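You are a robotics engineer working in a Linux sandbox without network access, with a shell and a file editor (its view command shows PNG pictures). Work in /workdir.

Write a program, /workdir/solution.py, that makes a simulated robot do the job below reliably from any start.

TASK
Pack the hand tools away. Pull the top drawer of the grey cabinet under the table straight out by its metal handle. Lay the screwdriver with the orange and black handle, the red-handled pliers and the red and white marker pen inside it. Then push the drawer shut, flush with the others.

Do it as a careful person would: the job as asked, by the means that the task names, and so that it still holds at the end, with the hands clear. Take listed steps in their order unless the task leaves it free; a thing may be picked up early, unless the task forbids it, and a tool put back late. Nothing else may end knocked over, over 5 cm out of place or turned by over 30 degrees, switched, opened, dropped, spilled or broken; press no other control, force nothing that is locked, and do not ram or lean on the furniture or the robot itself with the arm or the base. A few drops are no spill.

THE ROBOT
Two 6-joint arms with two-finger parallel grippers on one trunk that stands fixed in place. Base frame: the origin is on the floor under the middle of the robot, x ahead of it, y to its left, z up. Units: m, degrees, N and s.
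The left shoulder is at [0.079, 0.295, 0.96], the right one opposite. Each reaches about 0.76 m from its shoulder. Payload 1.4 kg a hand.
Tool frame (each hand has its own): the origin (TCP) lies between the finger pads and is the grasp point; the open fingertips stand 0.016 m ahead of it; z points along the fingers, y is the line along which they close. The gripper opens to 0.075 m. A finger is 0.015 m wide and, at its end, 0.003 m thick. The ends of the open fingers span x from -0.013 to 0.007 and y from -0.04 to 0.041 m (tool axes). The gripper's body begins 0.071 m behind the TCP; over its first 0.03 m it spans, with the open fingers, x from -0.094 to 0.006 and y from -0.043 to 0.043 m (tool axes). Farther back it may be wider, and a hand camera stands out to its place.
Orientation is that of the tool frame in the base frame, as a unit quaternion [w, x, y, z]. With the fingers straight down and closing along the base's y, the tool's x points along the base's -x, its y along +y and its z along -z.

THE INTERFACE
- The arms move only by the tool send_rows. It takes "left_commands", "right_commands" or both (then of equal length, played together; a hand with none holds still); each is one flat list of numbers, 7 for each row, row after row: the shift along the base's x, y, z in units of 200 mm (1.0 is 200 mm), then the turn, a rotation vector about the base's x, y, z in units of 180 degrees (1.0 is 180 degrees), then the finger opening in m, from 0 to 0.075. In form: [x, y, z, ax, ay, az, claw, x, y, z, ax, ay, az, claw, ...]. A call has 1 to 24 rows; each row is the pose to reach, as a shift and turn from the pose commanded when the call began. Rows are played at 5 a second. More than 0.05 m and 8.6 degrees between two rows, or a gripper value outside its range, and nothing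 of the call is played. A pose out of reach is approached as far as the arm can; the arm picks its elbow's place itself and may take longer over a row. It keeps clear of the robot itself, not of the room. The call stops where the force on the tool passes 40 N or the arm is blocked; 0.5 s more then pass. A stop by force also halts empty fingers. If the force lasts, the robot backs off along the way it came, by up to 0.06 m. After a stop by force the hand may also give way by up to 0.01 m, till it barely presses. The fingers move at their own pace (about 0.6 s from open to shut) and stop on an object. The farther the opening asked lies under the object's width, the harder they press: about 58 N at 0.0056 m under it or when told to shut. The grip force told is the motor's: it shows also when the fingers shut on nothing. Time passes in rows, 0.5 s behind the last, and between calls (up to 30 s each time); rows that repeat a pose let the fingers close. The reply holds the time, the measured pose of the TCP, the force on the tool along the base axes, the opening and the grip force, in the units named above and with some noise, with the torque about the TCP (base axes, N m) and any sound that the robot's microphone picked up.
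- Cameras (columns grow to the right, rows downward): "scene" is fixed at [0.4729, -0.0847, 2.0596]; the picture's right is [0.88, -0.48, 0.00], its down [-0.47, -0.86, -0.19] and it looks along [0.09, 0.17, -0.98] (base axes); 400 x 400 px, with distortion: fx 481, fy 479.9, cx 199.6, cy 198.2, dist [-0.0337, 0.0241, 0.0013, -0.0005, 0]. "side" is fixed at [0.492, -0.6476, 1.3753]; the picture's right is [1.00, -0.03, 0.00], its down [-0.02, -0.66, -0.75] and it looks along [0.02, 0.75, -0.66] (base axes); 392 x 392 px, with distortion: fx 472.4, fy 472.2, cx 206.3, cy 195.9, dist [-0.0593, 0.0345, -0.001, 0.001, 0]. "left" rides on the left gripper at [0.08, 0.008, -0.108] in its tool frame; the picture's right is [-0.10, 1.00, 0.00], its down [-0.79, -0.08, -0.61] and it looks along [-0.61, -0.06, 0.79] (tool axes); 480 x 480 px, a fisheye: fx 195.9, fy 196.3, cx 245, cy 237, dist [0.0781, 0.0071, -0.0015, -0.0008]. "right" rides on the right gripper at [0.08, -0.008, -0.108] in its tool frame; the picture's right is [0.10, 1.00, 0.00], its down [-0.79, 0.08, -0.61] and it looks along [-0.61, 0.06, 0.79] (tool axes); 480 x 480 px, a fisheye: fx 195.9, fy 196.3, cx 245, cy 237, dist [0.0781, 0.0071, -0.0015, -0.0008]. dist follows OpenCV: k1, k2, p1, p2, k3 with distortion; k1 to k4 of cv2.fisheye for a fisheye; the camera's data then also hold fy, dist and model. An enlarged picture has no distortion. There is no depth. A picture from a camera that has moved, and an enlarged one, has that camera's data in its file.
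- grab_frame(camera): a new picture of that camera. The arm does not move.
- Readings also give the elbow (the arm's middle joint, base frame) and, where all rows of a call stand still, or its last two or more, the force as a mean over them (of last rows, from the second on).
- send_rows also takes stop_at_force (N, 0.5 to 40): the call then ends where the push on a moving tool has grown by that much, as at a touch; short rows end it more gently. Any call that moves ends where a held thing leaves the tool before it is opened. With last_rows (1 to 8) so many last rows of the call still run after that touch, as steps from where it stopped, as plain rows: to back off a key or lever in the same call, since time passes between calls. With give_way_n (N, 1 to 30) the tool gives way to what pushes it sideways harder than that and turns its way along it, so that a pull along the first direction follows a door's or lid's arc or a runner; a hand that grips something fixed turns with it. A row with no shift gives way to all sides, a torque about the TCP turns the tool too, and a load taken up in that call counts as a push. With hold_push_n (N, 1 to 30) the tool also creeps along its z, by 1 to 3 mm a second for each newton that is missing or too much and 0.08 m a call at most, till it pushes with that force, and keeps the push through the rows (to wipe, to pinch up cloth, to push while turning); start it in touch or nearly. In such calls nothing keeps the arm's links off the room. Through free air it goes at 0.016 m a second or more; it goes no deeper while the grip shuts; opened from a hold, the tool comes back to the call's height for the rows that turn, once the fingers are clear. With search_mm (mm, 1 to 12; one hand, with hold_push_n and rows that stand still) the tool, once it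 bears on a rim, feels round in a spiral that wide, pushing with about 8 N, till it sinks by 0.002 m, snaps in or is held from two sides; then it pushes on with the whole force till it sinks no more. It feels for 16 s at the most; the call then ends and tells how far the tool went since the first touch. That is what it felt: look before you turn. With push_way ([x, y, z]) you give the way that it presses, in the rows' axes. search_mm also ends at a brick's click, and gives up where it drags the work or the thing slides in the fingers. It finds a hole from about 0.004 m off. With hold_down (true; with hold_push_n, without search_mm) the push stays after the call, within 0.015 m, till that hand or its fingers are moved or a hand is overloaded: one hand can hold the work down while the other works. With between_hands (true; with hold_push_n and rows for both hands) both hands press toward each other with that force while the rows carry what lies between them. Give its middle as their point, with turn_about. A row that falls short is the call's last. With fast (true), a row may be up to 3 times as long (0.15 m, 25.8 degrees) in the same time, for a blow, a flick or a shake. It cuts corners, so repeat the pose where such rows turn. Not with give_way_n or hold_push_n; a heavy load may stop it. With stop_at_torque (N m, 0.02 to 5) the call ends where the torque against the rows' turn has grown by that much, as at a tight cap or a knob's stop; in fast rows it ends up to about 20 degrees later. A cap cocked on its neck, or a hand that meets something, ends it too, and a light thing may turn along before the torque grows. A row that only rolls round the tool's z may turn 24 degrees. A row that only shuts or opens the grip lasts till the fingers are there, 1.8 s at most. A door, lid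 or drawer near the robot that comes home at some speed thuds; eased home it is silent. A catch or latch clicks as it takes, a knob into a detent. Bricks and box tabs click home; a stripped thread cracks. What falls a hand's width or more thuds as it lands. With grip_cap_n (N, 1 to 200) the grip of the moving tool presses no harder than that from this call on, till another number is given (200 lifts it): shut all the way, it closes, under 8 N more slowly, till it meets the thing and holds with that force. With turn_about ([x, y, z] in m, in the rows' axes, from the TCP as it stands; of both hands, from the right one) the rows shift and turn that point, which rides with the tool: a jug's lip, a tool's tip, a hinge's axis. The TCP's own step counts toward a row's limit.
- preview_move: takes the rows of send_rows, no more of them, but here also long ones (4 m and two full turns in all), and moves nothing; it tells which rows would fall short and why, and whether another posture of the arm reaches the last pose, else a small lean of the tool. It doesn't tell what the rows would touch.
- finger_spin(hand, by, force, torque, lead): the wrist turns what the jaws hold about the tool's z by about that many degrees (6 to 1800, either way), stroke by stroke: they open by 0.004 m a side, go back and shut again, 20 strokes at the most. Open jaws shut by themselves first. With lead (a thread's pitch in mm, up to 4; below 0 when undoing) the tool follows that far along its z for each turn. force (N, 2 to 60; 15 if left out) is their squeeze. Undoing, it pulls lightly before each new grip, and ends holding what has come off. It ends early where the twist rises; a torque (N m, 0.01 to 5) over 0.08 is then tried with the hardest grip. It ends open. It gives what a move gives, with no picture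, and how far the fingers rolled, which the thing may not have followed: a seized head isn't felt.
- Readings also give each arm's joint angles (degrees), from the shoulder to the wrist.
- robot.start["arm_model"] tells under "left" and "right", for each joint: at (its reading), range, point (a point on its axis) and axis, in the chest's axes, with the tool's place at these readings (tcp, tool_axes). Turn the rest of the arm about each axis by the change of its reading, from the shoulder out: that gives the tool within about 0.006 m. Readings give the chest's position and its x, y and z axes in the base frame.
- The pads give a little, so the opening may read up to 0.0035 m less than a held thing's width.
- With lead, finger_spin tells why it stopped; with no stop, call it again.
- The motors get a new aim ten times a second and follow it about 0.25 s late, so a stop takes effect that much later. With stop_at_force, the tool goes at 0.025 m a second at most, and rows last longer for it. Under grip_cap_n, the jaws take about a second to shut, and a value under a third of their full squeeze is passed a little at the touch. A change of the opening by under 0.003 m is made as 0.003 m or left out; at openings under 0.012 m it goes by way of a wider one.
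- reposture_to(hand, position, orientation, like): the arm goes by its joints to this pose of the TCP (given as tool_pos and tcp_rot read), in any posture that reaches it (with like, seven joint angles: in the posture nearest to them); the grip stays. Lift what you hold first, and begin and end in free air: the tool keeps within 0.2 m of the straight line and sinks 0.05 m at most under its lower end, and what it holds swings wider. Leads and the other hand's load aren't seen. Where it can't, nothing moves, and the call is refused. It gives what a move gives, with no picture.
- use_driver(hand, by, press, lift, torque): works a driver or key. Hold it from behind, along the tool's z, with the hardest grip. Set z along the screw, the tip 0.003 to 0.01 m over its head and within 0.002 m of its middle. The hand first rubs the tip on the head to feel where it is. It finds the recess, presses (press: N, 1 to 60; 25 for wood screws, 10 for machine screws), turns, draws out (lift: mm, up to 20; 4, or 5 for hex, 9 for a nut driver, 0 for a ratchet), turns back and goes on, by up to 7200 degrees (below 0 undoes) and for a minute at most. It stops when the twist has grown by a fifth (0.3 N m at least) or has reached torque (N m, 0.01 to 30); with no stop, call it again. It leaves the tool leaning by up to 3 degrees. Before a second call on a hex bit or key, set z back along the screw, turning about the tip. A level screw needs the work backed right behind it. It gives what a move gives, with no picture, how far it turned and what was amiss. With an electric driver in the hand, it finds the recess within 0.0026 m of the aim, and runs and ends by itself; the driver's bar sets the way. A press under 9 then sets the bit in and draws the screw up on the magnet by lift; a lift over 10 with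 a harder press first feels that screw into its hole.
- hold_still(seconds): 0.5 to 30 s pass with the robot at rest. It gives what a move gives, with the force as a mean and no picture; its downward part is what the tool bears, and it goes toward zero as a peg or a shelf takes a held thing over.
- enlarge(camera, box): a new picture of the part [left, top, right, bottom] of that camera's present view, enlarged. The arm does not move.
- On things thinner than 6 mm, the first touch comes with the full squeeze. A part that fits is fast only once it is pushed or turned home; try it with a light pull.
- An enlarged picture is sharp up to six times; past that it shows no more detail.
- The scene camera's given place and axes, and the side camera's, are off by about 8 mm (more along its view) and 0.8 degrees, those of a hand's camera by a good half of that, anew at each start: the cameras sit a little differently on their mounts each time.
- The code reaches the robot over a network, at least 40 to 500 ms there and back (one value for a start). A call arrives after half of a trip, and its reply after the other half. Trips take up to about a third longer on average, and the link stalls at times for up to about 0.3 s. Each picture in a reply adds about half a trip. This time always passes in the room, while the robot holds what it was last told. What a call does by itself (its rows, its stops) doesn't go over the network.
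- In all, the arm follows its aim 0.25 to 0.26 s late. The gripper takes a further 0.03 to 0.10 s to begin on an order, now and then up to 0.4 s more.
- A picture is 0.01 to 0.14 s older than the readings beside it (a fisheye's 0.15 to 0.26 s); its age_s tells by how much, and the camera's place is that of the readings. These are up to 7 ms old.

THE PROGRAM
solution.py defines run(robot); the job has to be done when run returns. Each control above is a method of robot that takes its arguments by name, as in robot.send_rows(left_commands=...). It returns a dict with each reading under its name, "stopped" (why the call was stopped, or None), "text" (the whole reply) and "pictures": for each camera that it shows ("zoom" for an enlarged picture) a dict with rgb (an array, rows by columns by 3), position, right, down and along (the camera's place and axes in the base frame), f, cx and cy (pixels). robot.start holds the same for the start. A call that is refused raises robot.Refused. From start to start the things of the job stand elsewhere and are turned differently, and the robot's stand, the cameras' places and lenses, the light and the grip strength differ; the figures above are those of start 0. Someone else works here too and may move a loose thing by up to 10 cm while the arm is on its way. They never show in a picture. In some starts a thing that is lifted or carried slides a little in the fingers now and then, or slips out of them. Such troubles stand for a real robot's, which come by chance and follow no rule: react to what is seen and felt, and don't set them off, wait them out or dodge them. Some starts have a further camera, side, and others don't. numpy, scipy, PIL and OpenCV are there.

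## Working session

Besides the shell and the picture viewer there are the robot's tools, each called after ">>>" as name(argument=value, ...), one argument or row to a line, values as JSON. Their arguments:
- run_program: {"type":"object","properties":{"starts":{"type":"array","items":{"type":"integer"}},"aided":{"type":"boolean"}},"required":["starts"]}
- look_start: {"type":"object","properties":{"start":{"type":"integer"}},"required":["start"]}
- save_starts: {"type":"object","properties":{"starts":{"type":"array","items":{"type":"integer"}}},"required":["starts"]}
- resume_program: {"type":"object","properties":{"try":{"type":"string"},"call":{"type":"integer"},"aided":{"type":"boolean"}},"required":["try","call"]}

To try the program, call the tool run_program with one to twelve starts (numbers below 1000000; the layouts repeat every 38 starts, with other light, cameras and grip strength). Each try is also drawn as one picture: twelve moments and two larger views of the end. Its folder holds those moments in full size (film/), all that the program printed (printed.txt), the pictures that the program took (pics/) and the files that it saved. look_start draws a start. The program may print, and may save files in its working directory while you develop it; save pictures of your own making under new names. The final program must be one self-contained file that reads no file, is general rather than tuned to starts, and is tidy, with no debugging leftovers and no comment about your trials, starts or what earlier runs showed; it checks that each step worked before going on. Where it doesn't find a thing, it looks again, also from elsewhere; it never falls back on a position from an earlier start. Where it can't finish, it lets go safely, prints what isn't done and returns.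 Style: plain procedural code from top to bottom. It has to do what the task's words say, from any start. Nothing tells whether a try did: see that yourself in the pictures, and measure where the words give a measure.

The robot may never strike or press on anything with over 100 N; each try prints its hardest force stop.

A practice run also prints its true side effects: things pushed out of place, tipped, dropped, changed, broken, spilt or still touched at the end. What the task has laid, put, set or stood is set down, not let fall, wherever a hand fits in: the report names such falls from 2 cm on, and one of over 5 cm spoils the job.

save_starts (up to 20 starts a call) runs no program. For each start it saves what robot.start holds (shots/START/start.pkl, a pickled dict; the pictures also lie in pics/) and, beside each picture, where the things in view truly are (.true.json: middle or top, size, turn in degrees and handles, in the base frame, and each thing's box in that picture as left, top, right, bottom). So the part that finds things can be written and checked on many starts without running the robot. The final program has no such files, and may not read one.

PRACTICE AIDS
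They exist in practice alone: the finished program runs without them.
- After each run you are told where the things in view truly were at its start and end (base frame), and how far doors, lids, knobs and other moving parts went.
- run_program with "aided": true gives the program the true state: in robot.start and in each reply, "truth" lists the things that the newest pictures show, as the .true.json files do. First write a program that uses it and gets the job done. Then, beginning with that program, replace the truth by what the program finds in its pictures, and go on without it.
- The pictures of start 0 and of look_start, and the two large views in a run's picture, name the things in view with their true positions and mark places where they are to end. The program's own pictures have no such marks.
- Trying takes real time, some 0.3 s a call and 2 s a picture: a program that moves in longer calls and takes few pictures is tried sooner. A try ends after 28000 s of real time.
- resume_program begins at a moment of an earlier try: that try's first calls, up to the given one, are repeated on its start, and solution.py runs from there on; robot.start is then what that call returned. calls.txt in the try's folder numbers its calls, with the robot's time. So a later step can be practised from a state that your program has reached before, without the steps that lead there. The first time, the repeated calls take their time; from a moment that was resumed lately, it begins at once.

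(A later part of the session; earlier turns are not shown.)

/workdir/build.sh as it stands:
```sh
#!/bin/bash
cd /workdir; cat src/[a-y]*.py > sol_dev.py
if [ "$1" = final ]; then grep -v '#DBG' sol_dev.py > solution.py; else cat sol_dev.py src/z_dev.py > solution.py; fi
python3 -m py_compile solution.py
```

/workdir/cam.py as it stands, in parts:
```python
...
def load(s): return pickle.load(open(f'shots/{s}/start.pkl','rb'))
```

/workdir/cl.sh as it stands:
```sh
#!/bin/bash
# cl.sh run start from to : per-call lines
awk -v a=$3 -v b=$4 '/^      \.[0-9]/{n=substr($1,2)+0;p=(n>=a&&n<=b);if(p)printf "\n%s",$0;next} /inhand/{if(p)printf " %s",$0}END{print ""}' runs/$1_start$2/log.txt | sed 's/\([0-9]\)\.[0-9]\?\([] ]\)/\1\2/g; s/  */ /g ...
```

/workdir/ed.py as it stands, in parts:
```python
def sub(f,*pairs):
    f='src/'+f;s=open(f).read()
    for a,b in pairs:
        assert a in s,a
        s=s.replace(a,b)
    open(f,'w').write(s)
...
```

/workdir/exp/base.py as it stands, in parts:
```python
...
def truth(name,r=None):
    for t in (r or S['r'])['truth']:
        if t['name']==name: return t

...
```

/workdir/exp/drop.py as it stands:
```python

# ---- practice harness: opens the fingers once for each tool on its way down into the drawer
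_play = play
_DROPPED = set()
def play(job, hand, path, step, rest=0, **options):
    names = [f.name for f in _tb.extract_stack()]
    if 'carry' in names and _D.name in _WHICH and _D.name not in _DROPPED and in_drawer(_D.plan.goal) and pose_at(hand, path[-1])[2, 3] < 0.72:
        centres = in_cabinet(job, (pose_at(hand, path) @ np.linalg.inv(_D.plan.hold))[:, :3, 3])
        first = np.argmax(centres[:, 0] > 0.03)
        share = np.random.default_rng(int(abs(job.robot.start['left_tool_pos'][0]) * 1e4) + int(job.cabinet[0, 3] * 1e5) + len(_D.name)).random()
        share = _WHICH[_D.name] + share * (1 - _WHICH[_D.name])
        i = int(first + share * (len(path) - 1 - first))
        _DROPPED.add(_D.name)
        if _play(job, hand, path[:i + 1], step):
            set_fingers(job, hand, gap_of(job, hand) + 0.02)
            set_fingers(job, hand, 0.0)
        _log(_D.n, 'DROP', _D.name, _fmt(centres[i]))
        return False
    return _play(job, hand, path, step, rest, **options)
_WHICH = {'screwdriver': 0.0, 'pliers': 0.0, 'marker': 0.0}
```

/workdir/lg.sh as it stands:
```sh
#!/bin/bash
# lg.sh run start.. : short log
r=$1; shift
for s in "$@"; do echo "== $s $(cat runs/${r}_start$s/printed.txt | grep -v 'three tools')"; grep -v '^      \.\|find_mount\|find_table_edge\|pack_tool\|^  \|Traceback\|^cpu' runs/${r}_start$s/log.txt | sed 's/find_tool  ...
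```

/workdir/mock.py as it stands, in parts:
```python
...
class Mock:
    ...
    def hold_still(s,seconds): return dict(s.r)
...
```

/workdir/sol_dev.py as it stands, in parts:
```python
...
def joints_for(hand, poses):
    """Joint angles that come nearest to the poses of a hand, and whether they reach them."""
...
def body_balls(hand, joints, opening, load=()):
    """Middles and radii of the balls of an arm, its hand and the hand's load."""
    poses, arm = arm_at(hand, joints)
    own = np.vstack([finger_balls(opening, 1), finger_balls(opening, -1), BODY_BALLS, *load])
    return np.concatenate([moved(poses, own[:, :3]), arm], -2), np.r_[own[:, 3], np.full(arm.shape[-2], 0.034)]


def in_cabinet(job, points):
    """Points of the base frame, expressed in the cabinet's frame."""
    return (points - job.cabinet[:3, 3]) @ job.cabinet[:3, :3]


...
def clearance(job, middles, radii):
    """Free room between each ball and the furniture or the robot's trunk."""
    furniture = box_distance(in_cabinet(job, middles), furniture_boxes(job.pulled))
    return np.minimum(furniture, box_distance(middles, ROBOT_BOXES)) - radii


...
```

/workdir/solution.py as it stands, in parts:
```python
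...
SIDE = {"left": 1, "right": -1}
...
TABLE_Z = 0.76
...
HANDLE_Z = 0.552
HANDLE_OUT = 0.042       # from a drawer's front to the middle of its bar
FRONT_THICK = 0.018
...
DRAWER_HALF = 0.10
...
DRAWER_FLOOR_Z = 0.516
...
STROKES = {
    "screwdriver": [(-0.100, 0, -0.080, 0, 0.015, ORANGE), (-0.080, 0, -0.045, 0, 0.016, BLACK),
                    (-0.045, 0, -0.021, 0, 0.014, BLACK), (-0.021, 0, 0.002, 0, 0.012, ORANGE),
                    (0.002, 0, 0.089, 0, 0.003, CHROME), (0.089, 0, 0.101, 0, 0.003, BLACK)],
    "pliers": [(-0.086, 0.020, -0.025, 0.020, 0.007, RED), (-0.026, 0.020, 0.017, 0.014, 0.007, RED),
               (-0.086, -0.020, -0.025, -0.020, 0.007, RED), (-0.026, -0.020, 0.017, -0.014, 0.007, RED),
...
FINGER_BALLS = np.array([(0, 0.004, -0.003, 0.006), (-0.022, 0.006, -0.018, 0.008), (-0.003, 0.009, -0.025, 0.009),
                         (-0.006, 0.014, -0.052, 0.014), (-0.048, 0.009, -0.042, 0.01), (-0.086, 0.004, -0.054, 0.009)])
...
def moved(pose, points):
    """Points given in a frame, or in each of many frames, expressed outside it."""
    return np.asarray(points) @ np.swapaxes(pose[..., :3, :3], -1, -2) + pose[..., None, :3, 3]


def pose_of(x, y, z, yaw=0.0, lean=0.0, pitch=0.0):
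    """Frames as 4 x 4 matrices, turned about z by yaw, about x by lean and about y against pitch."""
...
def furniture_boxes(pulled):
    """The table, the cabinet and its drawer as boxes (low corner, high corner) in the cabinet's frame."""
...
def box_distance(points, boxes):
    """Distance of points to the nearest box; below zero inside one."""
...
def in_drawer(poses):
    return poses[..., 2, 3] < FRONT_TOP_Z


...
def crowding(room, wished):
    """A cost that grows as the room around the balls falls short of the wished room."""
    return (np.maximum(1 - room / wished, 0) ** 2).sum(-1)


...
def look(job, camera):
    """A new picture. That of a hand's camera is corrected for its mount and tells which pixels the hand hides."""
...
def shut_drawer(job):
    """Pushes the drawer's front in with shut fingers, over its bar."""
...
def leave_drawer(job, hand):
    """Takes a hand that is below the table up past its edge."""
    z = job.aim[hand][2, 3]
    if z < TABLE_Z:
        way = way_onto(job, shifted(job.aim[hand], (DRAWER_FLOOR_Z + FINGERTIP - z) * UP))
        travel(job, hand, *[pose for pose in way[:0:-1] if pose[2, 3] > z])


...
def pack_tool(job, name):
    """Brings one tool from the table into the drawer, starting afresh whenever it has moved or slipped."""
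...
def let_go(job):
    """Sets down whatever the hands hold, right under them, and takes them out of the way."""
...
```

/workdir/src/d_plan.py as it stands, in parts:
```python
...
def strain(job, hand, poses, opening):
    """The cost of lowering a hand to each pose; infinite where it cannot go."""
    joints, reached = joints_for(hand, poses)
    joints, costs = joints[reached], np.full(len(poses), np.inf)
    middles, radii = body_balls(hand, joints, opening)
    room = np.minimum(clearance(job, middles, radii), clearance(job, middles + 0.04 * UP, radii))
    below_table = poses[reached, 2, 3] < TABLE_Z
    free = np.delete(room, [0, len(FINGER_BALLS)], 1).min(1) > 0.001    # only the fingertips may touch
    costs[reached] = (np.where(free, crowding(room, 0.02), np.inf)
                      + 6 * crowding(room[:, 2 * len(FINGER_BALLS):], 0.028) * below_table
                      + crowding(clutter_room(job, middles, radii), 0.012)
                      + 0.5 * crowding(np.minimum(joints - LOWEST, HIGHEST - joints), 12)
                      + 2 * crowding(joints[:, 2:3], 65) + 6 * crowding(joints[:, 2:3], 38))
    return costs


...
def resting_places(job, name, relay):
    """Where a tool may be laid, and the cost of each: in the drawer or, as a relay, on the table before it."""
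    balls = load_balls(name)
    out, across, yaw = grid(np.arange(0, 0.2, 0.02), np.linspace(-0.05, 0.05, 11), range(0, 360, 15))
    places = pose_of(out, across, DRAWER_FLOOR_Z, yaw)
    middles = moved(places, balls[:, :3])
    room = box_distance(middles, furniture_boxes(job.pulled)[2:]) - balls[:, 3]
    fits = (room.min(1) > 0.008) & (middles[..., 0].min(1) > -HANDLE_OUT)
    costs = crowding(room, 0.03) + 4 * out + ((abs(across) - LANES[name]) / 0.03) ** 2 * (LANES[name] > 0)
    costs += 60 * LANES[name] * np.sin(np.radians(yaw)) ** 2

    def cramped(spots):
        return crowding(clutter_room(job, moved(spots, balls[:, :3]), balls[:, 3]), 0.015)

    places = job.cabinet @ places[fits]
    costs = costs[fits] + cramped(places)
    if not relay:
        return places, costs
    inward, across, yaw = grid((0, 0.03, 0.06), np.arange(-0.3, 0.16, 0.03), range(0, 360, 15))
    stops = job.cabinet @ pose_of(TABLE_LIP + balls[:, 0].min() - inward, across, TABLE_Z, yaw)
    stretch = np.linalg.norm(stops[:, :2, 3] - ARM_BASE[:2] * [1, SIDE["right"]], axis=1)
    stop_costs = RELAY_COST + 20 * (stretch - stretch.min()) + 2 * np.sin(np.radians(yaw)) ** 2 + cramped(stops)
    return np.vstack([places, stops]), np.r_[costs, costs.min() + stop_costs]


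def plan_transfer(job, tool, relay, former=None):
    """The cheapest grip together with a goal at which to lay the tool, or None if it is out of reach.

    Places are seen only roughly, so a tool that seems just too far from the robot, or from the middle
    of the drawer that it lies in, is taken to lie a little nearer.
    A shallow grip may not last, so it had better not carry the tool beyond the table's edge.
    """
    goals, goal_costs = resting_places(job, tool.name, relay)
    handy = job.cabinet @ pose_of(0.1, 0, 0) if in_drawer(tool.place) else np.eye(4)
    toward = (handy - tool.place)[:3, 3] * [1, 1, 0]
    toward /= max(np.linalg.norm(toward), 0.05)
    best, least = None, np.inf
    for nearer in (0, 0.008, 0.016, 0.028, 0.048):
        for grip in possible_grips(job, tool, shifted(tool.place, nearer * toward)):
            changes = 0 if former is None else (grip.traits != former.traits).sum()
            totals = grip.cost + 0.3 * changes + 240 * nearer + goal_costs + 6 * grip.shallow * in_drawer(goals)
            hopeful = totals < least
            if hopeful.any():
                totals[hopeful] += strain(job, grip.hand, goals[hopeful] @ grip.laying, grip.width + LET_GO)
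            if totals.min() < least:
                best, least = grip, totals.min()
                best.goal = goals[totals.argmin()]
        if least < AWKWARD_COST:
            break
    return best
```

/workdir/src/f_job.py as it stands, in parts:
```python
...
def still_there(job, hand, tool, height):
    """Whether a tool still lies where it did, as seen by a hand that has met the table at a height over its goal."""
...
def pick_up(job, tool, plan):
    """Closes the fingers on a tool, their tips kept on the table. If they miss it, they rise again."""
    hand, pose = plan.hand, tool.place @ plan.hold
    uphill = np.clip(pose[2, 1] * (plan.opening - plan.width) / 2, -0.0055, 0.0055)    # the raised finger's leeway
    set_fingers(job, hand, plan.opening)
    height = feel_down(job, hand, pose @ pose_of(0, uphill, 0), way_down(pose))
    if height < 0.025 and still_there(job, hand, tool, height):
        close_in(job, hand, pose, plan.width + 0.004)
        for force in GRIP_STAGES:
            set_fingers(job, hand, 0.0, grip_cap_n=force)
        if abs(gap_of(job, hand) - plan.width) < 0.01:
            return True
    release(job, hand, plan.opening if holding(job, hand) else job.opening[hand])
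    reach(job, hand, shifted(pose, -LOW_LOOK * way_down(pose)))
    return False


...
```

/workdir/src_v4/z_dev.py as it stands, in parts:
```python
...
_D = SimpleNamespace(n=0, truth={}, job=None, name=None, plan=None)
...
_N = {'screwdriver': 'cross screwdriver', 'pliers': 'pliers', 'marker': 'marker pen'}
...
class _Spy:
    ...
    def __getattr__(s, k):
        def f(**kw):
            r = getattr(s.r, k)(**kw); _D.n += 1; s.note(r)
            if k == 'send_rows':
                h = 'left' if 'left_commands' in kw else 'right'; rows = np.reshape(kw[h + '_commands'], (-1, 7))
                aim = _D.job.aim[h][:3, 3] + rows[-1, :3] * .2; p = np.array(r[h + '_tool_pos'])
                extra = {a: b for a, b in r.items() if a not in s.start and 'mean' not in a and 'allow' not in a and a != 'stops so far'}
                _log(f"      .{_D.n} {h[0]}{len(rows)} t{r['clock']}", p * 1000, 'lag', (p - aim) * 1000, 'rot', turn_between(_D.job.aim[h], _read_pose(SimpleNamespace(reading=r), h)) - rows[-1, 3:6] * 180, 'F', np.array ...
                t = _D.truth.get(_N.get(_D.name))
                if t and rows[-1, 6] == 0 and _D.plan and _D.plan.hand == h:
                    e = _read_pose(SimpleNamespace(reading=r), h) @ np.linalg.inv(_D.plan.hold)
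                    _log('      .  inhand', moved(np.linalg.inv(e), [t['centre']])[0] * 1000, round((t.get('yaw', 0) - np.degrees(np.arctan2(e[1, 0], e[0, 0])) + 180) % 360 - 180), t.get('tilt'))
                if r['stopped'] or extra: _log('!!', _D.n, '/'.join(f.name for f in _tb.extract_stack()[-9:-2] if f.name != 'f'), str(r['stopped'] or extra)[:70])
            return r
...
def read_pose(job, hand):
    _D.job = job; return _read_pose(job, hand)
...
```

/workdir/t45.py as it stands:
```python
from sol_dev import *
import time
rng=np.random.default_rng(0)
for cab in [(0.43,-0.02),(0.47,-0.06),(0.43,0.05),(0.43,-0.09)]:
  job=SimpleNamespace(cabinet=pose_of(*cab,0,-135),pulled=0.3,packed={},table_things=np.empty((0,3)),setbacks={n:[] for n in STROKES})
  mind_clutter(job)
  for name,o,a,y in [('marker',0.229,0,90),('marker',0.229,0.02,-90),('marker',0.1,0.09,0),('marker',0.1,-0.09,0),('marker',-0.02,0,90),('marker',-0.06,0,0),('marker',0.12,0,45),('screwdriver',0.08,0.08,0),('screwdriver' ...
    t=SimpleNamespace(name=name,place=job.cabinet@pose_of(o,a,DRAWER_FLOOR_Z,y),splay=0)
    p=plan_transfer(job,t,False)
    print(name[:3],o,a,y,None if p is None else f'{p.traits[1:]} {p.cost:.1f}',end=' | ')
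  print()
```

```bash
cd /workdir && cat > dl.sh <<'EOF'
#!/bin/bash
# the part of the log from each drop to the next table look
r=$1; shift
for s in "$@"; do echo "== $s"; ./lg.sh $r $s | awk '/DROP/{p=1} /lay True/{if(p)print; p=0} /^IN|push_home/{print;next} p' | grep -v ' [sl] <\| [sl]  *<\|still_there True$\|click\|lay False' | sed 's/ sp\.[0-9]*//; s/still_there/st/; s/stopped in row//' | cut -c1-150; done
EOF
chmod +x dl.sh; ./dl.sh 051 400 404 408 413
```

```text
== 400
53 DROP screwdriver (.137 -.040 .838)
77 scr .76 rD <-.007,-.010,-.016,5> [R 0 2 -15 5 2.4 <.100,.040,180>] 
80 scr .76 rD <-.009,-.004,-.016,4>
83 scr .71 rD <-.003,.001,-.016,4> fd .004 
93 scr .31 rD <-.009,.004,-.016,21>
93 st True pick True 
103 find_drawer .003 fd .006 
115 lay True TRUE<.083,.040,.531,176>t2
150 DROP pliers (.148 -.029 .722)
175 pli .67 rD <-.001,-.003,-.047,0> [R 0 3 0 0 3.1 <.120,-.030,165>] 
178 pli .63 rD <.024,.011,-.047,-6>
181 pli .31 rD <.043,.016,-.047,-6> fd .019 
190 pli .20 rD <.024,.023,-.046,-40>
190 st True 
## moved 192 pliers [ 11. 13. -26.] -18.0 pick True 
204 find_drawer .001 fd -.002 
## moved 216 pliers [ -3. . -13.] -7.0
218 lay True TRUE<.089,-.006,.523,155>t1
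251 DROP marker (.076 -.050 .838)
275 mar .71 rD <.004,-.014,-.016,3> [R 0 1 5 5 2.5 <.120,.010,165>] 
278 mar .71 rD <.006,-.002,-.016,5>
281 mar .69 rD <.008,.003,-.016,5> fd -.001 
293 mar .50 rD <.019,.005,-.016,5>
293 st True pick True 
303 find_drawer .001 fd .002 
## moved 314 marker pen [ . 1. -8.] 2.0
316 lay True TRUE<.120,.008,.527,163>t108
IN <.086,.040,.531,-179>t0 <.088,-.008,.523,152>t1 <.120,.008,.527,163>t108 <.159,.016,.518,102>t0 .2885
327 push_home True (-.030 .065 .568)
== 404
55 DROP screwdriver (.158 -.040 .682)
80 scr .70 rD <-.006,-.001,-.011,-5> [R 0 0 15 5 2.4 <.100,-.030,165>] 
83 scr .71 rD <-.007,-.002,-.011,-5>
86 scr .37 rD <-.006,-.003,-.011,-14> fd .000 
97 scr .31 rD <.076,.012,-.011,7>
97 st True pick True 
107 find_drawer .004 fd -.000 
121 lay True TRUE<.091,-.030,.527,171>t115
189 DROP pliers (.147 .041 .780)
213 pli .75 rD <-.003,.010,-.008,0> [R 0 6 5 5 2.0 <.120,.040,180>] 
216 pli .80 rD <-.003,.009,-.008,-1>
219 pli .63 rD <.007,.010,-.008,-0> fd .003 
230 pli .31 rD <.027,.004,-.008,-5>
230 st True pick True 
240 find_drawer -.001 fd .001 
253 lay True TRUE<.117,.051,.524,-179>t3
285 DROP marker (.128 .010 .670)
310 mar .69 rD <-.001,.001,-.010,1> [R 0 1 10 5 3.6 <.140,-.010,165>] 
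313 mar .75 rD <-.002,.002,-.010,1>
316 mar .77 rD <-.002,.001,-.010,0> fd .022 
323 mar .58 rD <-.024,-.004,-.010,0>
323 st True pick True 
338 find_drawer .002 fd .004 
351 lay True TRUE<.140,-.006,.528,166>t73
IN <.091,-.029,.527,164>t115 <.117,.051,.524,-179>t3 <.140,-.006,.528,166>t73 <.174,-.008,.518,101>t0 .2959
362 push_home True (-.029 .066 .571)
== 408
51 DROP screwdriver (.053 -.030 .838)
75 scr .64 rD <-.030,-.011,-.012,-1> [R 180 1 20 45 6.4 <.080,-.040,-0>] 
78 scr .52 rD <-.030,-.016,-.012,-11>
81 scr .62 rD <-.025,-.017,-.012,-5>
!! 83 lay_anew/pick_up/feel_down/reach/play {'the R forearm leant on something, up to 32 N': '', 'hardest pres
!! 84 pick_up/feel_down/nudge/reach/play {'the R forearm leant on something, up to 31 N': '', 'hardest pres
!! 85 pick_up/feel_down/nudge/reach/play {'the R forearm leant on something, up to 11 N': '', 'hardest pres
!! 86 pick_up/feel_down/nudge/reach/play {'the R forearm leant on something, up to 9 N': '', 'hardest press
!! 87 pick_up/feel_down/nudge/reach/play {'hardest press of base, trunk or arm so far': '32 N'}
!! 88 pick_up/feel_down/nudge/reach/play {'hardest press of base, trunk or arm so far': '32 N'}
!! 89 pick_up/feel_down/nudge/reach/play {'hardest press of base, trunk or arm so far': '32 N'}
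!! 90 pick_up/feel_down/nudge/reach/play {'hardest press of base, trunk or arm so far': '32 N'}
!! 91 pick_up/feel_down/nudge/reach/play {'hardest press of base, trunk or arm so far': '32 N'}
!! 92 pick_up/feel_down/nudge/reach/play {'hardest press of base, trunk or arm so far': '32 N'}
!! 93 pick_up/feel_down/nudge/reach/play {'hardest press of base, trunk or arm so far': '32 N'} fd .014 
95 scr .32 rD <-.010,-.018,-.012,6>
95 st True 
!! 96 pick_up/close_in/bear_lightly/nudge/reach/play {'hardest press of base, trunk or arm so far': '32 N'}
!! 97 lay_anew/pick_up/close_in/nudge/reach/play {'hardest press of base, trunk or arm so far': '32 N'} pick True 
105 find_drawer -.003 
!! 107 lay/set_down/feel_down/reach/play {'hardest press of base, trunk or arm so far': '32 N'}
!! 108 lay/set_down/feel_down/nudge/reach/play {'hardest press of base, trunk or arm so far': '32 N'}
!! 109 lay/set_down/feel_down/nudge/reach/play {'hardest press of base, trunk or arm so far': '32 N'}
!! 110 lay/set_down/feel_down/nudge/reach/play {'hardest press of base, trunk or arm so far': '32 N'}
!! 111 lay/set_down/feel_down/nudge/reach/play {'hardest press of base, trunk or arm so far': '32 N'}
!! 112 lay/set_down/feel_down/nudge/reach/play {'hardest press of base, trunk or arm so far': '32 N'}
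!! 113 lay/set_down/feel_down/nudge/reach/play {'hardest press of base, trunk or arm so far': '32 N'}
!! 114 lay/set_down/feel_down/nudge/reach/play {'hardest press of base, trunk or arm so far': '32 N'} fd .011 
!! 115 lay_anew/lay/set_down/release/reach/play {'hardest press of base, trunk or arm so far': '32 N'}
!! 116 lay/set_down/release/set_fingers/reach/play {'hardest press of base, trunk or arm so far': '32 N'}
!! 117 lay_anew/lay/set_down/nudge/reach/play {'hardest press of base, trunk or arm so far': '32 N'}
!! 118 lay_anew/lay/leave_drawer/travel/follow/play {'hardest press of base, trunk or arm so far': '32 N'}
118 lay True TRUE<.065,-.035,.528,2>t79
148 DROP pliers (.089 .041 .842)
172 pli .60 rD <-.002,.030,-.046,10> [R 0 7 20 15 8.4 <.120,.030,180>] 
175 pli .58 rD <.018,.012,-.046,3>
178 pli .44 rD <.002,-.007,-.046,-8>
!! 180 lay_anew/pick_up/feel_down/reach/play {'hardest press of base, trunk or arm so far': '32 N'}
!! 181 pick_up/feel_down/nudge/reach/play {'hardest press of base, trunk or arm so far': '32 N'}
!! 182 pick_up/feel_down/nudge/reach/play {'hardest press of base, trunk or arm so far': '32 N'}
!! 183 pick_up/feel_down/nudge/reach/play {'hardest press of base, trunk or arm so far': '32 N'}
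!! 184 pick_up/feel_down/nudge/reach/play {'hardest press of base, trunk or arm so far': '32 N'}
!! 185 pick_up/feel_down/nudge/reach/play {'hardest press of base, trunk or arm so far': '32 N'} fd .007 
187 pli .36 rD <.005,.012,-.046,11>
187 st True 
!! 188 pick_up/close_in/bear_lightly/nudge/reach/play {'hardest press of base, trunk or arm so far': '32 N'}
!! 189 lay_anew/pick_up/close_in/nudge/reach/play {'hardest press of base, trunk or arm so far': '32 N'}
!! 190 pick_up/close_in/bear_lightly/nudge/reach/play {'hardest press of base, trunk or arm so far': '32 N'} pick True 
199 find_drawer .006 
!! 201 lay/set_down/feel_down/reach/play {'hardest press of base, trunk or arm so far': '32 N'}
!! 202 lay/set_down/feel_down/nudge/reach/play {'hardest press of base, trunk or arm so far': '32 N'}
!! 203 lay/set_down/feel_down/nudge/reach/play {'hardest press of base, trunk or arm so far': '32 N'}
!! 204 lay/set_down/feel_down/nudge/reach/play {'hardest press of base, trunk or arm so far': '32 N'}
!! 205 lay/set_down/feel_down/nudge/reach/play {'hardest press of base, trunk or arm so far': '32 N'}
!! 206 lay/set_down/feel_down/nudge/reach/play {'hardest press of base, trunk or arm so far': '32 N'}
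!! 207 lay/set_down/feel_down/nudge/reach/play {'hardest press of base, trunk or arm so far': '32 N'}
!! 208 lay/set_down/feel_down/nudge/reach/play {'hardest press of base, trunk or arm so far': '32 N'}
!! 209 lay/set_down/feel_down/nudge/reach/play {'hardest press of base, trunk or arm so far': '32 N'} fd -.001 
!! 210 lay_anew/lay/set_down/release/reach/play {'hardest press of base, trunk or arm so far': '32 N'}
## moved 211 pliers [ 9. 8. -36.] 1.0
!! 211 lay/set_down/release/set_fingers/reach/play {'hardest press of base, trunk or arm so far': '32 N'}
!! 212 lay_anew/lay/set_down/nudge/reach/play {'hardest press of base, trunk or arm so far': '32 N'}
!! 213 lay_anew/lay/leave_drawer/travel/follow/play {'hardest press of base, trunk or arm so far': '32 N'}
213 lay True TRUE<.120,.034,.525,173>t177
241 DROP marker (.128 -.000 .789)
265 mar .80 rD <.023,.011,-.012,1> [R 0 1 5 5 3.3 <.140,-.020,165>] 
268 mar .81 rD <.016,.010,-.012,0>
271 mar .73 rD <.011,.011,-.012,1>
!! 273 lay_anew/pick_up/feel_down/reach/play {'hardest press of base, trunk or arm so far': '32 N'}
!! 274 pick_up/feel_down/nudge/reach/play {'hardest press of base, trunk or arm so far': '32 N'}
!! 275 pick_up/feel_down/nudge/reach/play {'hardest press of base, trunk or arm so far': '32 N'}
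!! 276 pick_up/feel_down/nudge/reach/play {'hardest press of base, trunk or arm so far': '32 N'}
!! 277 pick_up/feel_down/nudge/reach/play {'hardest press of base, trunk or arm so far': '32 N'}
!! 278 pick_up/feel_down/nudge/reach/play {'hardest press of base, trunk or arm so far': '32 N'}
!! 279 pick_up/feel_down/nudge/reach/play {'hardest press of base, trunk or arm so far': '32 N'}
!! 280 pick_up/feel_down/nudge/reach/play {'hardest press of base, trunk or arm so far': '32 N'} fd .003 
282 mar .55 rD <-.053,-.073,-.012,8>
282 st False 
!! 284 lay_anew/pick_up/release/set_fingers/reach/play {'hardest press of base, trunk or arm so far': '32 N'} pick False 
289 mar .80 rD <.023,.010,-.012,1> [R 0 1 5 5 4.5 <.140,-.020,165>] 
292 mar .81 rD <.016,.011,-.012,0>
295 mar .73 rD <.012,.011,-.012,1>
!! 297 lay_anew/pick_up/feel_down/reach/play {'hardest press of base, trunk or arm so far': '32 N'}
!! 298 pick_up/feel_down/nudge/reach/play {'hardest press of base, trunk or arm so far': '32 N'}
!! 299 pick_up/feel_down/nudge/reach/play {'hardest press of base, trunk or arm so far': '32 N'}
!! 300 pick_up/feel_down/nudge/reach/play {'hardest press of base, trunk or arm so far': '32 N'}
!! 301 pick_up/feel_down/nudge/reach/play {'hardest press of base, trunk or arm so far': '32 N'}
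!! 302 pick_up/feel_down/nudge/reach/play {'hardest press of base, trunk or arm so far': '32 N'}
!! 303 pick_up/feel_down/nudge/reach/play {'hardest press of base, trunk or arm so far': '32 N'}
!! 304 pick_up/feel_down/nudge/reach/play {'hardest press of base, trunk or arm so far': '32 N'} fd .003 
306 mar .53 rD <-.050,-.077,-.012,12>
306 st False 
!! 308 lay_anew/pick_up/release/set_fingers/reach/play {'hardest press of base, trunk or arm so far': '32 N'} pick False 
313 mar .80 rD <.024,.010,-.012,1> [R 0 2 5 10 4.1 <.140,-.020,165>] 
316 mar .82 rD <.017,.011,-.012,1>
319 mar .73 rD <.013,.011,-.012,1>
!! 321 lay_anew/pick_up/feel_down/reach/play {'hardest press of base, trunk or arm so far': '32 N'}
!! 322 pick_up/feel_down/nudge/reach/play {'hardest press of base, trunk or arm so far': '32 N'}
!! 323 pick_up/feel_down/nudge/reach/play {'hardest press of base, trunk or arm so far': '32 N'}
!! 324 pick_up/feel_down/nudge/reach/play {'hardest press of base, trunk or arm so far': '32 N'}
!! 325 pick_up/feel_down/nudge/reach/play {'hardest press of base, trunk or arm so far': '32 N'}
!! 326 pick_up/feel_down/nudge/reach/play {'hardest press of base, trunk or arm so far': '32 N'}
!! 327 pick_up/feel_down/nudge/reach/play {'hardest press of base, trunk or arm so far': '32 N'} fd .004 
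329 mar .58 rD <-.044,-.072,-.012,8>
329 st False 
!! 331 lay_anew/pick_up/release/set_fingers/reach/play {'hardest press of base, trunk or arm so far': '32 N'} pick False 
336 mar .80 rD <.024,.010,-.012,1>
IN <.064,-.035,.528,3>t79 <.120,.035,.525,172>t177 <.136,-.021,.528,171>t55 <.152,-.001,.518,99>t0 .2726
!! 337 run/run/shut_drawer/travel/follow/play {'hardest press of base, trunk or arm so far': '32 N'}
!! 338 run/run/shut_drawer/settle/reach/play {'hardest press of base, trunk or arm so far': '32 N'}
!! 339 run/shut_drawer/settle/nudge/reach/play {'hardest press of base, trunk or arm so far': '32 N'}
!! 340 <module>/run/run/shut_drawer/slide_along/play {'hardest press of base, trunk or arm so far': '32 N'}
!! 341 <module>/run/run/shut_drawer/slide_along/play {'hardest press of base, trunk or arm so far': '32 N'}
!! 342 shut_drawer/push_home/nudge/reach/play {'hardest press of base, trunk or arm so far': '32 N'}
!! 343 shut_drawer/push_home/nudge/reach/play {'hardest press of base, trunk or arm so far': '32 N'}
!! 345 shut_drawer/push_home/nudge/reach/play {'hardest press of base, trunk or arm so far': '32 N'}
!! 346 shut_drawer/push_home/nudge/reach/play {'hardest press of base, trunk or arm so far': '32 N'}
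346 push_home True (-.024 .072 .584)
!! 347 run/run/shut_drawer/nudge/reach/play {'hardest press of base, trunk or arm so far': '32 N'}
347 shut_drawer True 
!! 348 run/run/let_go/park/travel/follow/play {'hardest press of base, trunk or arm so far': '32 N'}
!! 349 run/run/let_go/park/travel/follow/play {'hardest press of base, trunk or arm so far': '32 N'}
== 413
50 DROP screwdriver (.091 -.040 .838)
74 scr .71 rD <-.005,-.016,-.032,1> [R 180 1 5 10 .7 <.120,-.040,-105>] 
77 scr .67 rD <-.007,-.013,-.032,-1>
80 scr .59 rD <-.006,-.008,-.032,-1> fd -.001 
92 scr .54 rD <-.023,-.014,-.032,-26>
92 st True pick True 
103 find_drawer .003 fd .000 
119 lay True TRUE<.117,-.053,.557,-100>t160
151 DROP pliers (.054 .041 .842)
175 pli .40 rD <-.014,.019,-.014,3>
178 pli .47 rD <-.012,.017,-.014,1>
199 st True 
## moved 200 marker pen [ 7. -7. .] .0 pick True 
## moved 208 marker pen [ -18. -1. -294.] 4.0
!! 208 lay/carry/follow/play/set_fingers/reach/play {'heard': 'thud'}
209 DROP marker (.061 .000 .838)
233 mar .69 rD <-.004,-.014,-.027,3> [R 180 3 -15 40 3.1 <.040,.000,30>] 
236 mar .68 rD <.000,-.010,-.027,2>
239 mar .55 rD <-.028,-.004,-.027,3> fd .016 
251 mar .47 rD <-.017,.007,-.027,-24>
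251 st True pick True 
261 find_drawer -.011 fd .011 
273 lay True TRUE<.054,-.003,.541,21>t154
IN <.116,-.040,.555,-101>t149 <.103,.049,.531,-165>t55 <.054,-.003,.541,21>t154 <.175,-.000,.518,100>t0 .2957
!! 314 shut_drawer/push_home/nudge/reach/play  2 (R hand): the force on the tool passed its limit 
314 push_home True (-.031 .080 .569)
```

```bash
cd /workdir && sed -i "s/and a != 'stops so far'}/and a != 'stops so far' and 'hardest' not in a}/" src/z_dev.py && cat > exp/anew.py <<'EOF'

def _exp(robot):
    job = SimpleNamespace(robot=robot, reading=robot.start, pulled=0.29, packed={}, setbacks={name: [] for name in STROKES}, table_things=np.empty((0, 3)),
                          opening=dict.fromkeys(SIDE, 0.075), mount=dict.fromkeys(SIDE, (np.zeros(3), 0.42)))
    job.reading = robot.hold_still(seconds=0.5)
    job.aim = {hand: read_pose(job, hand) for hand in SIDE}
    look(job, 'scene')
    t = _D.truth['top drawer']; job.pulled = t['now']
    job.cabinet = _D.truth['H'] = pose_of(*t['handles'][0][:2], 0, -135) @ pose_of(-t['now'], 0, 0)
    job.track = [(0, 0, HANDLE_Z)]
    for n in ('screwdriver', 'pliers'):
        t = _D.truth[_N[n]]; job.packed[n] = np.linalg.inv(job.cabinet) @ pose_of(*t['centre'][:2], DRAWER_FLOOR_Z, t['yaw'])
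    for hand in SIDE: leave_drawer(job, hand)
    pack_tool(job, 'marker')
    shut_drawer(job); let_go(job)
_run = _exp
EOF
./build.sh && cat exp/anew.py >> solution.py && python3 -m py_compile solution.py; sed -n 155,165p runs/041_start400/calls.txt
```

```text
155 387.4 s send_rows
156 389.6 s send_rows
157 391.8 s send_rows
158 394.6 s send_rows
159 399.2 s send_rows
160 406.1 s send_rows
161 407.9 s send_rows
162 408.3 s grab_frame
163 413.0 s grab_frame
164 422.2 s send_rows
165 423.6 s hold_still
```

>>> resume_program(
  try="041_start400",
  call=160,
  aided=true,
)

```text
start 400: the program ran to its end; ended at 408 s after 2 calls; force stops 0; side effects: marker was dropped, not set down; marker pen was let fall 30 cm into its place; picture: runs/052_start400/film.png
truly, at the start (base frame, m): top drawer middle [0.585, 0.133, 0.537], slid to 0.0 (shut 0.0, open 0.315); cross screwdriver middle [0.41, 0.212, 0.775], turned -73.0 degrees; pliers middle [0.645, 0.482, 0.768], turned -49.0 degrees; marker pen middle [0.672, 0.173, 0.769], turned 134.0 degrees; parts brush middle [0.559, 0.403, 0.768], turned -37.0 degrees; scorched armature middle [0.401, 0.588, 0.768], turned -53.0 degrees; sponge middle [0.7, 0.29, 0.776]; rear wheelset middle [0.454, 0.589, 0.769], turned -70.0 degrees; parts tray middle [0.421, 0.605, 0.767], turned -45.0 degrees; split tyre middle [0.382, 0.615, 0.767], turned -45.0 degrees; cleaning rag middle [0.611, 0.156, 0.623], its own corners [[0.452, 0.147, 0.623], [0.613, 0.0, 0.624], [0.762, 0.162, 0.623], [0.601, 0.309, 0.624]], 100% lying open
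truly, at the end (base frame, m): top drawer middle [0.382, -0.07, 0.537], slid to 0.2869 (shut 0.0, open 0.315); cross screwdriver middle [0.396, 0.002, 0.531], turned 35.0 degrees; top drawer inside top [0.434, -0.018, 0.516], turned -45.0 degrees; pliers middle [0.419, -0.102, 0.524], turned -117.0 degrees; marker pen middle [0.316, -0.107, 0.525], turned -45.0 degrees; split tyre middle [0.382, 0.615, 0.767], turned -45.0 degrees; scorched armature middle [0.401, 0.588, 0.768], turned -53.0 degrees; chipped motor magnet middle [0.402, 0.649, 0.768], turned -45.0 degrees; parts tray middle [0.421, 0.605, 0.767], turned -45.0 degrees; motor armature middle [0.43, 0.625, 0.768], turned -25.0 degrees; rear wheelset middle [0.454, 0.589, 0.769], turned -70.0 degrees; gauss meter button middle [0.494, 0.725, 0.787], slid to -0.0 (shut 0.0, open 0.003); gauss meter middle [0.509, 0.764, 0.772], turned -45.0 degrees; armature tester button middle [0.595, 0.624, 0.787], slid to -0.0 (shut 0.0, open 0.003); parts brush middle [0.559, 0.403, 0.768], turned -37.0 degrees; armature tester middle [0.608, 0.665, 0.775], turned -45.0 degrees
truly, parts that move: top drawer slides from 0 (shut) to 315 (open) mm: 0 at the start, 0 to 286.9 on the way, 286.9 at the end; throttle plunger slides from 0 (shut) to 13 (open) mm: -0 at the start, -0 to -0 on the way, -0 at the end; second drawer slides from 0 (shut) to 315 (open) mm: 0 at the start, 0 to 0 on the way, 0 at the end; third drawer slides from 0 (shut) to 315 (open) mm: 0 at the start, 0 to 0 on the way, 0 at the end; fourth drawer slides from 0 (shut) to 315 (open) mm: 0 at the start, 0 to 0 on the way, 0 at the end; armature tester button slides from 0 (shut) to 3 (open) mm: -0 at the start, -0 to -0 on the way, -0 at the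 end; gauss meter button slides from 0 (shut) to 3 (open) mm: -0 at the start, -0 to -0 on the way, -0 at the end; cleaner start button slides from 0 (shut) to 3 (open) mm: -0 at the start, -0 to -0 on the way, -0 at the end
^^^^^^^^^^^
  File "solution.py", line 1281, in f
    _pk.dump(dict(pic=r, reading=_D.job.reading, truth=dict(_D.truth), cabinet=_D.job.cabinet, pulled=_D.job.pulled), open(f'p{_D.n:03d}_{a[1]}.pkl', 'wb')); _D.cam = a[1]; return r
                                                                               ^^^^^^^^^^^^^^
AttributeError: 'types.SimpleNamespace' object has no attribute 'cabinet'
```

```bash
cd /workdir && ./lg.sh 052 400 | cut -c1-150
```

```text
== 400 ^^^^^^^^^^^
  File "solution.py", line 1281, in f
    _pk.dump(dict(pic=r, reading=_D.job.reading, truth=dict(_D.truth), cabinet=_D.job.cabinet, pulled=_D.job.pulled), open(f'p{_D.n:03d}_{a[1]}.pkl', 
                                                                               ^^^^^^^^^^^^^^
AttributeError: 'types.SimpleNamespace' object has no attribute 'cabinet'

AttributeError: 'types.SimpleNamespace' object has no attribute 'cabinet'
```

```bash
cd /workdir && sed -i 's/reading=robot.start, pulled=0.29,/reading=robot.start, cabinet=np.eye(4), pulled=0.29,/' exp/anew.py && ./build.sh && cat exp/anew.py >> solution.py && python3 -m py_compile solution.py
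```

```text
(no output)
```

>>> resume_program(
  try="041_start400",
  call=160,
  aided=true,
)

```text
start 400: the program ran to its end; ended at 580 s after 79 calls; force stops 0; side effects: none; picture: runs/053_start400/film.png
truly, at the start (base frame, m): top drawer middle [0.585, 0.133, 0.537], slid to 0.0 (shut 0.0, open 0.315); cross screwdriver middle [0.41, 0.212, 0.775], turned -73.0 degrees; pliers middle [0.645, 0.482, 0.768], turned -49.0 degrees; marker pen middle [0.672, 0.173, 0.769], turned 134.0 degrees; parts brush middle [0.559, 0.403, 0.768], turned -37.0 degrees; scorched armature middle [0.401, 0.588, 0.768], turned -53.0 degrees; sponge middle [0.7, 0.29, 0.776]; rear wheelset middle [0.454, 0.589, 0.769], turned -70.0 degrees; parts tray middle [0.421, 0.605, 0.767], turned -45.0 degrees; split tyre middle [0.382, 0.615, 0.767], turned -45.0 degrees; cleaning rag middle [0.611, 0.156, 0.623], its own corners [[0.452, 0.147, 0.623], [0.613, 0.0, 0.624], [0.762, 0.162, 0.623], [0.601, 0.309, 0.624]], 100% lying open
truly, at the end (base frame, m): top drawer middle [0.585, 0.133, 0.537], slid to -0.0 (shut 0.0, open 0.315); cross screwdriver middle [0.599, 0.205, 0.531], turned 35.0 degrees; pliers middle [0.623, 0.101, 0.524], turned -117.0 degrees; marker pen middle [0.596, 0.164, 0.525], turned -139.0 degrees; parts box latch middle [0.209, 0.774, 0.782], turned to 13.0 degrees (shut 0.0, open 110.0); motor armature middle [0.255, 0.758, 0.774], turned -107.0 degrees; parts box lid middle [0.235, 0.798, 0.786], turned to 6.8 degrees (shut 0.0, open 172.0); motor end bell middle [0.202, 0.812, 0.773], turned -42.0 degrees; motor bulkhead middle [0.209, 0.803, 0.766], turned 39.0 degrees; parts box middle [0.235, 0.797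, 0.77], turned -45.0 degrees; slot car chassis middle [0.248, 0.793, 0.771], turned -45.0 degrees; brush holder middle [0.277, 0.766, 0.769], turned -45.0 degrees; front axle middle [0.216, 0.824, 0.776], turned -38.0 degrees; slot car chassis middle [0.256, 0.799, 0.771], turned -45.0 degrees; front axle middle [0.219, 0.831, 0.777], turned -35.0 degrees; body clip middle [0.284, 0.78, 0.769], turned -45.0 degrees
truly, parts that move: top drawer slides from 0 (shut) to 315 (open) mm: 0 at the start, 0 to 288.1 on the way, -0 at the end; gauss meter button slides from 0 (shut) to 3 (open) mm: -0 at the start, -0 to -0 on the way, -0 at the end; armature tester button slides from 0 (shut) to 3 (open) mm: -0 at the start, -0 to -0 on the way, -0 at the end; tyre box latch turns from 0 (shut) to 110 (open) degrees: 0 at the start, 0 to 0 on the way, 0 at the end; throttle plunger slides from 0 (shut) to 13 (open) mm: -0 at the start, -0 to -0 on the way, -0 at the end; parts box latch turns from 0 (shut) to 110 (open) degrees: 13 at the start, 13 to 13 on the way, 13 at the end; parts box lid turns from 0 (shut) to 172 (open) degrees: 6.8 at the start, 6.8 to 6.8 on the way, 6.8 at the end; cleaner start button slides from 0 (shut) to 3 (open) mm: -0 at the start, -0 to -0 on the way, -0 at the end
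```

```bash
cd /workdir && ./lg.sh 053 400 | cut -c1-150
```

```text
== 400 

6 mar .31 l <-.159,.153,.235,6>
9 mar .37 l <-.075,.081,.235,104>
12 mar .37 l <-.033,.081,.235,99>
15 mar .47 l <-.512,.869,.235,-73>
18 mar .53 l <-.440,.901,.235,45>
23 mar .84 rD <.017,.000,-.009,3> [R 180 7 25 5 6.1 <.120,-.020,-0>] 
26 mar .79 rD <.007,-.000,-.009,1>
29 mar .74 rD <.000,-.002,-.009,4> fd .003 
40 mar .80 rD <.005,.001,-.009,4>
40 still_there True pick True 
50 find_drawer -.001 fd -.003 
64 lay True TRUE<.100,-.016,.525,-4>t126
IN <.070,-.042,.531,170>t22 <.126,.048,.524,18>t2 <.100,-.016,.525,-4>t126 <.170,.007,.518,101>t0 .2881
!! 74 _exp/shut_drawer/push_home/nudge/reach {'heard': 'click'}
76 push_home True (-.033 .072 .568)
77 shut_drawer True 
```

```bash
cd /workdir && cp /tmp/m0 /tmp/m0_old; cp /tmp/m1 /tmp/m1_old; cat > t46.py <<'EOF'
from sol_dev import *
import pickle,glob
for f in sorted(glob.glob('runs/051_start408/p0[789]*_right.pkl')):
    d=pickle.load(open(f,'rb'))
    job=SimpleNamespace(cabinet=d['cabinet'],pulled=d['pulled'],reading=d['reading'])
    p=read_pose(job,'right'); j=joints_for('right',p)[0]
    m,r=body_balls('right',j,0.05)
    print(f[-14:],in_cabinet(job,p[:3,3]).round(3),(clearance(job,m,r)[12:]*1000).round().astype(int), in_cabinet(job,m[-2:]).round(3).tolist())
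EOF
python3 t46.py; grep -n "forearm" runs/051_start408/log.txt | head -2 | cut -c1-100; ./cl.sh 051 408 82 88
```

```text
p075_right.pkl [0.076 0.003 0.784] [ 99  99 108 108 116 167 165 147 235 212 211 220 284 248 234 231 236 173] [[0.077, -0.001, 1.029], [0.004, 0.017, 0.967]]
p078_right.pkl [ 0.066 -0.077  0.668] [ 29  38  87  88  68 109 127  83 198 128  94  84 219 149 111  94  91  95] [[0.198, -0.035, 0.863], [0.105, -0.012, 0.85]]
p081_right.pkl [-0.003 -0.069  0.587] [ 33  12  68  48  30  50  42   6 131  96 101 109 166 127 121 115 107  12] [[0.153, -0.043, 0.769], [0.058, -0.025, 0.768]]
p095_right.pkl [ 0.022 -0.074  0.55 ] [ 61  51  56   9  53  79  24   7 110  87  89  90 147 119 108 100 101  44] [[0.186, -0.045, 0.725], [0.091, -0.026, 0.729]]
101:!! 79 run/pack_tool/lay_anew/travel/follow/play {'the right forearm leant on something, up to 18
105:!! 82 pack_tool/lay_anew/pick_up/set_fingers/reach/play {'the right forearm leant on something, 

 .82 r6 [425 7 586] lag [9 -2 11] rot [2 -3 -0] F [-8 -8 7] gap 0.0488 0 [34 78 105 -53 74 12]
 .83 r2 [429 19 588] lag [19 9 28] rot [5 -7 -0] F [-19 -11 17] gap 0.0488 0 [33 80 103 -58 70 8]
 .84 r2 [430 18 589] lag [31 18 29] rot [5 -8 -0] F [-2 -0 1] gap 0.0488 0 [33 80 104 -58 69 8]
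 .85 r1 [428 19 588] lag [34 21 33] rot [5 -7 -0] F [-0 0 1] gap 0.0488 0 [33 80 104 -58 70 8]
 .86 r2 [403 -3 570] lag [19 10 15] rot [2 -3 -1] F [1 0 2] gap 0.0486 0 [33 80 108 -57 70 8]
 .87 r1 [398 -8 564] lag [19 7 14] rot [1 -3 -1] F [0 0 5] gap 0.0486 0 [33 81 108 -57 70 8]
 .88 r1 [397 -10 560] lag [21 7 16] rot [1 -3 -1] F [2 0 5] gap 0.0485 0 [33 82 108 -58 70 8]
```

```bash
cd /workdir && python3 - <<'EOF'
from ed import *
sub('d_plan.py',
('''    handy = job.cabinet @ pose_of(0.1, 0, 0) if in_drawer(tool.place) else np.eye(4)
    toward = (handy - tool.place)[:3, 3] * [1, 1, 0]
''','''    middle = job.cabinet @ pose_of(min(in_cabinet(job, tool.place[:3, 3])[0], 0.15), 0, 0)
    toward = ((middle if in_drawer(tool.place) else np.eye(4)) - tool.place)[:3, 3] * [1, 1, 0]
'''),
('''    middles = moved(places, balls[:, :3])
    room = box_distance(middles, furniture_boxes(job.pulled)[2:]) - balls[:, 3]
    fits = (room.min(1) > 0.008) & (middles[..., 0].min(1) > -HANDLE_OUT)
''','''    x, y, _ = np.moveaxis(moved(places, balls[:, :3]), -1, 0)
    room = np.minimum(job.pulled - HANDLE_OUT - FRONT_THICK - x, DRAWER_HALF - abs(y)) - balls[:, 3]
    fits = (room.min(1) > 0.008) & (x.min(1) > -HANDLE_OUT)
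'''),
('''    below_table = poses[reached, 2, 3] < TABLE_Z
    free = np.delete(room, [0, len(FINGER_BALLS)], 1).min(1) > 0.001    # only the fingertips may touch
    costs[reached] = (np.where(free, crowding(room, 0.02), np.inf)
                      + 6 * crowding(room[:, 2 * len(FINGER_BALLS):], 0.028) * below_table
''','''    leeway = np.where(in_drawer(poses[reached, None]), room[:, 2 * len(FINGER_BALLS):], np.inf)    # of all but fingers
    free = np.delete(room, [0, len(FINGER_BALLS)], 1).min(1) > 0.001    # only the fingertips may touch
    costs[reached] = (np.where(free & (leeway.min(1) > 0.012), crowding(room, 0.02), np.inf)
                      + 6 * crowding(leeway, 0.028)
'''))
sub('f_job.py',('''    if height < 0.025 and still_there(job, hand, tool, height):''','''    if height < 0.025 and (in_drawer(pose) or still_there(job, hand, tool, height)):'''))
EOF
./build.sh && ./mk.sh | sed 's/JUMP.*//' > /tmp/new.txt; sort -n /tmp/m0_old /tmp/m1_old > /tmp/a; sort -n /tmp/m0 /tmp/m1 > /tmp/b; head -1 /tmp/new.txt; diff /tmp/a /tmp/b | cut -c1-200 | head -20; python3 t45.py | sed 's/  */ /g' | head -2
./build.sh && cat exp/drop.py >> solution.py && python3 -m py_compile solution.py
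```

```text
38
mar 0.229 0 90 [180 5 30 5] 7.0 | mar 0.229 0.02 -90 [ 0 4 30 5] 6.8 | mar 0.1 0.09 0 [180 7 15 10] 7.4 | mar 0.1 -0.09 0 [180 7 -10 10] 8.4 | mar -0.02 0 90 None | mar -0.06 0 0 None | mar 0.12 0 45 [180 4 -5 15] 0.5 | scr 0.08 0.08 0 [180 1 -30 40] 6.5 | scr 0.08 -0.08 180 [ 0 2 20 10] 5.6 | scr 0.02 0 20 [180 1 -30 45] 7.4 | pli 0.1 0.07 0 [180 3 -10 35] 3.4 | pli 0.1 0 90 [0 3 5 0] 1.7 | 
mar 0.229 0 90 [180 5 30 5] 7.0 | mar 0.229 0.02 -90 [ 0 4 30 5] 6.9 | mar 0.1 0.09 0 [180 6 15 10] 6.9 | mar 0.1 -0.09 0 [180 7 -15 10] 7.9 | mar -0.02 0 90 None | mar -0.06 0 0 None | mar 0.12 0 45 [180 4 -5 15] 0.5 | scr 0.08 0.08 0 [180 1 -30 40] 6.5 | scr 0.08 -0.08 180 [ 0 2 -20 10] 8.1 | scr 0.02 0 20 [180 1 -30 45] 7.3 | pli 0.1 0.07 0 [180 3 -10 35] 3.4 | pli 0.1 0 90 [0 3 5 0] 1.7 | 
```

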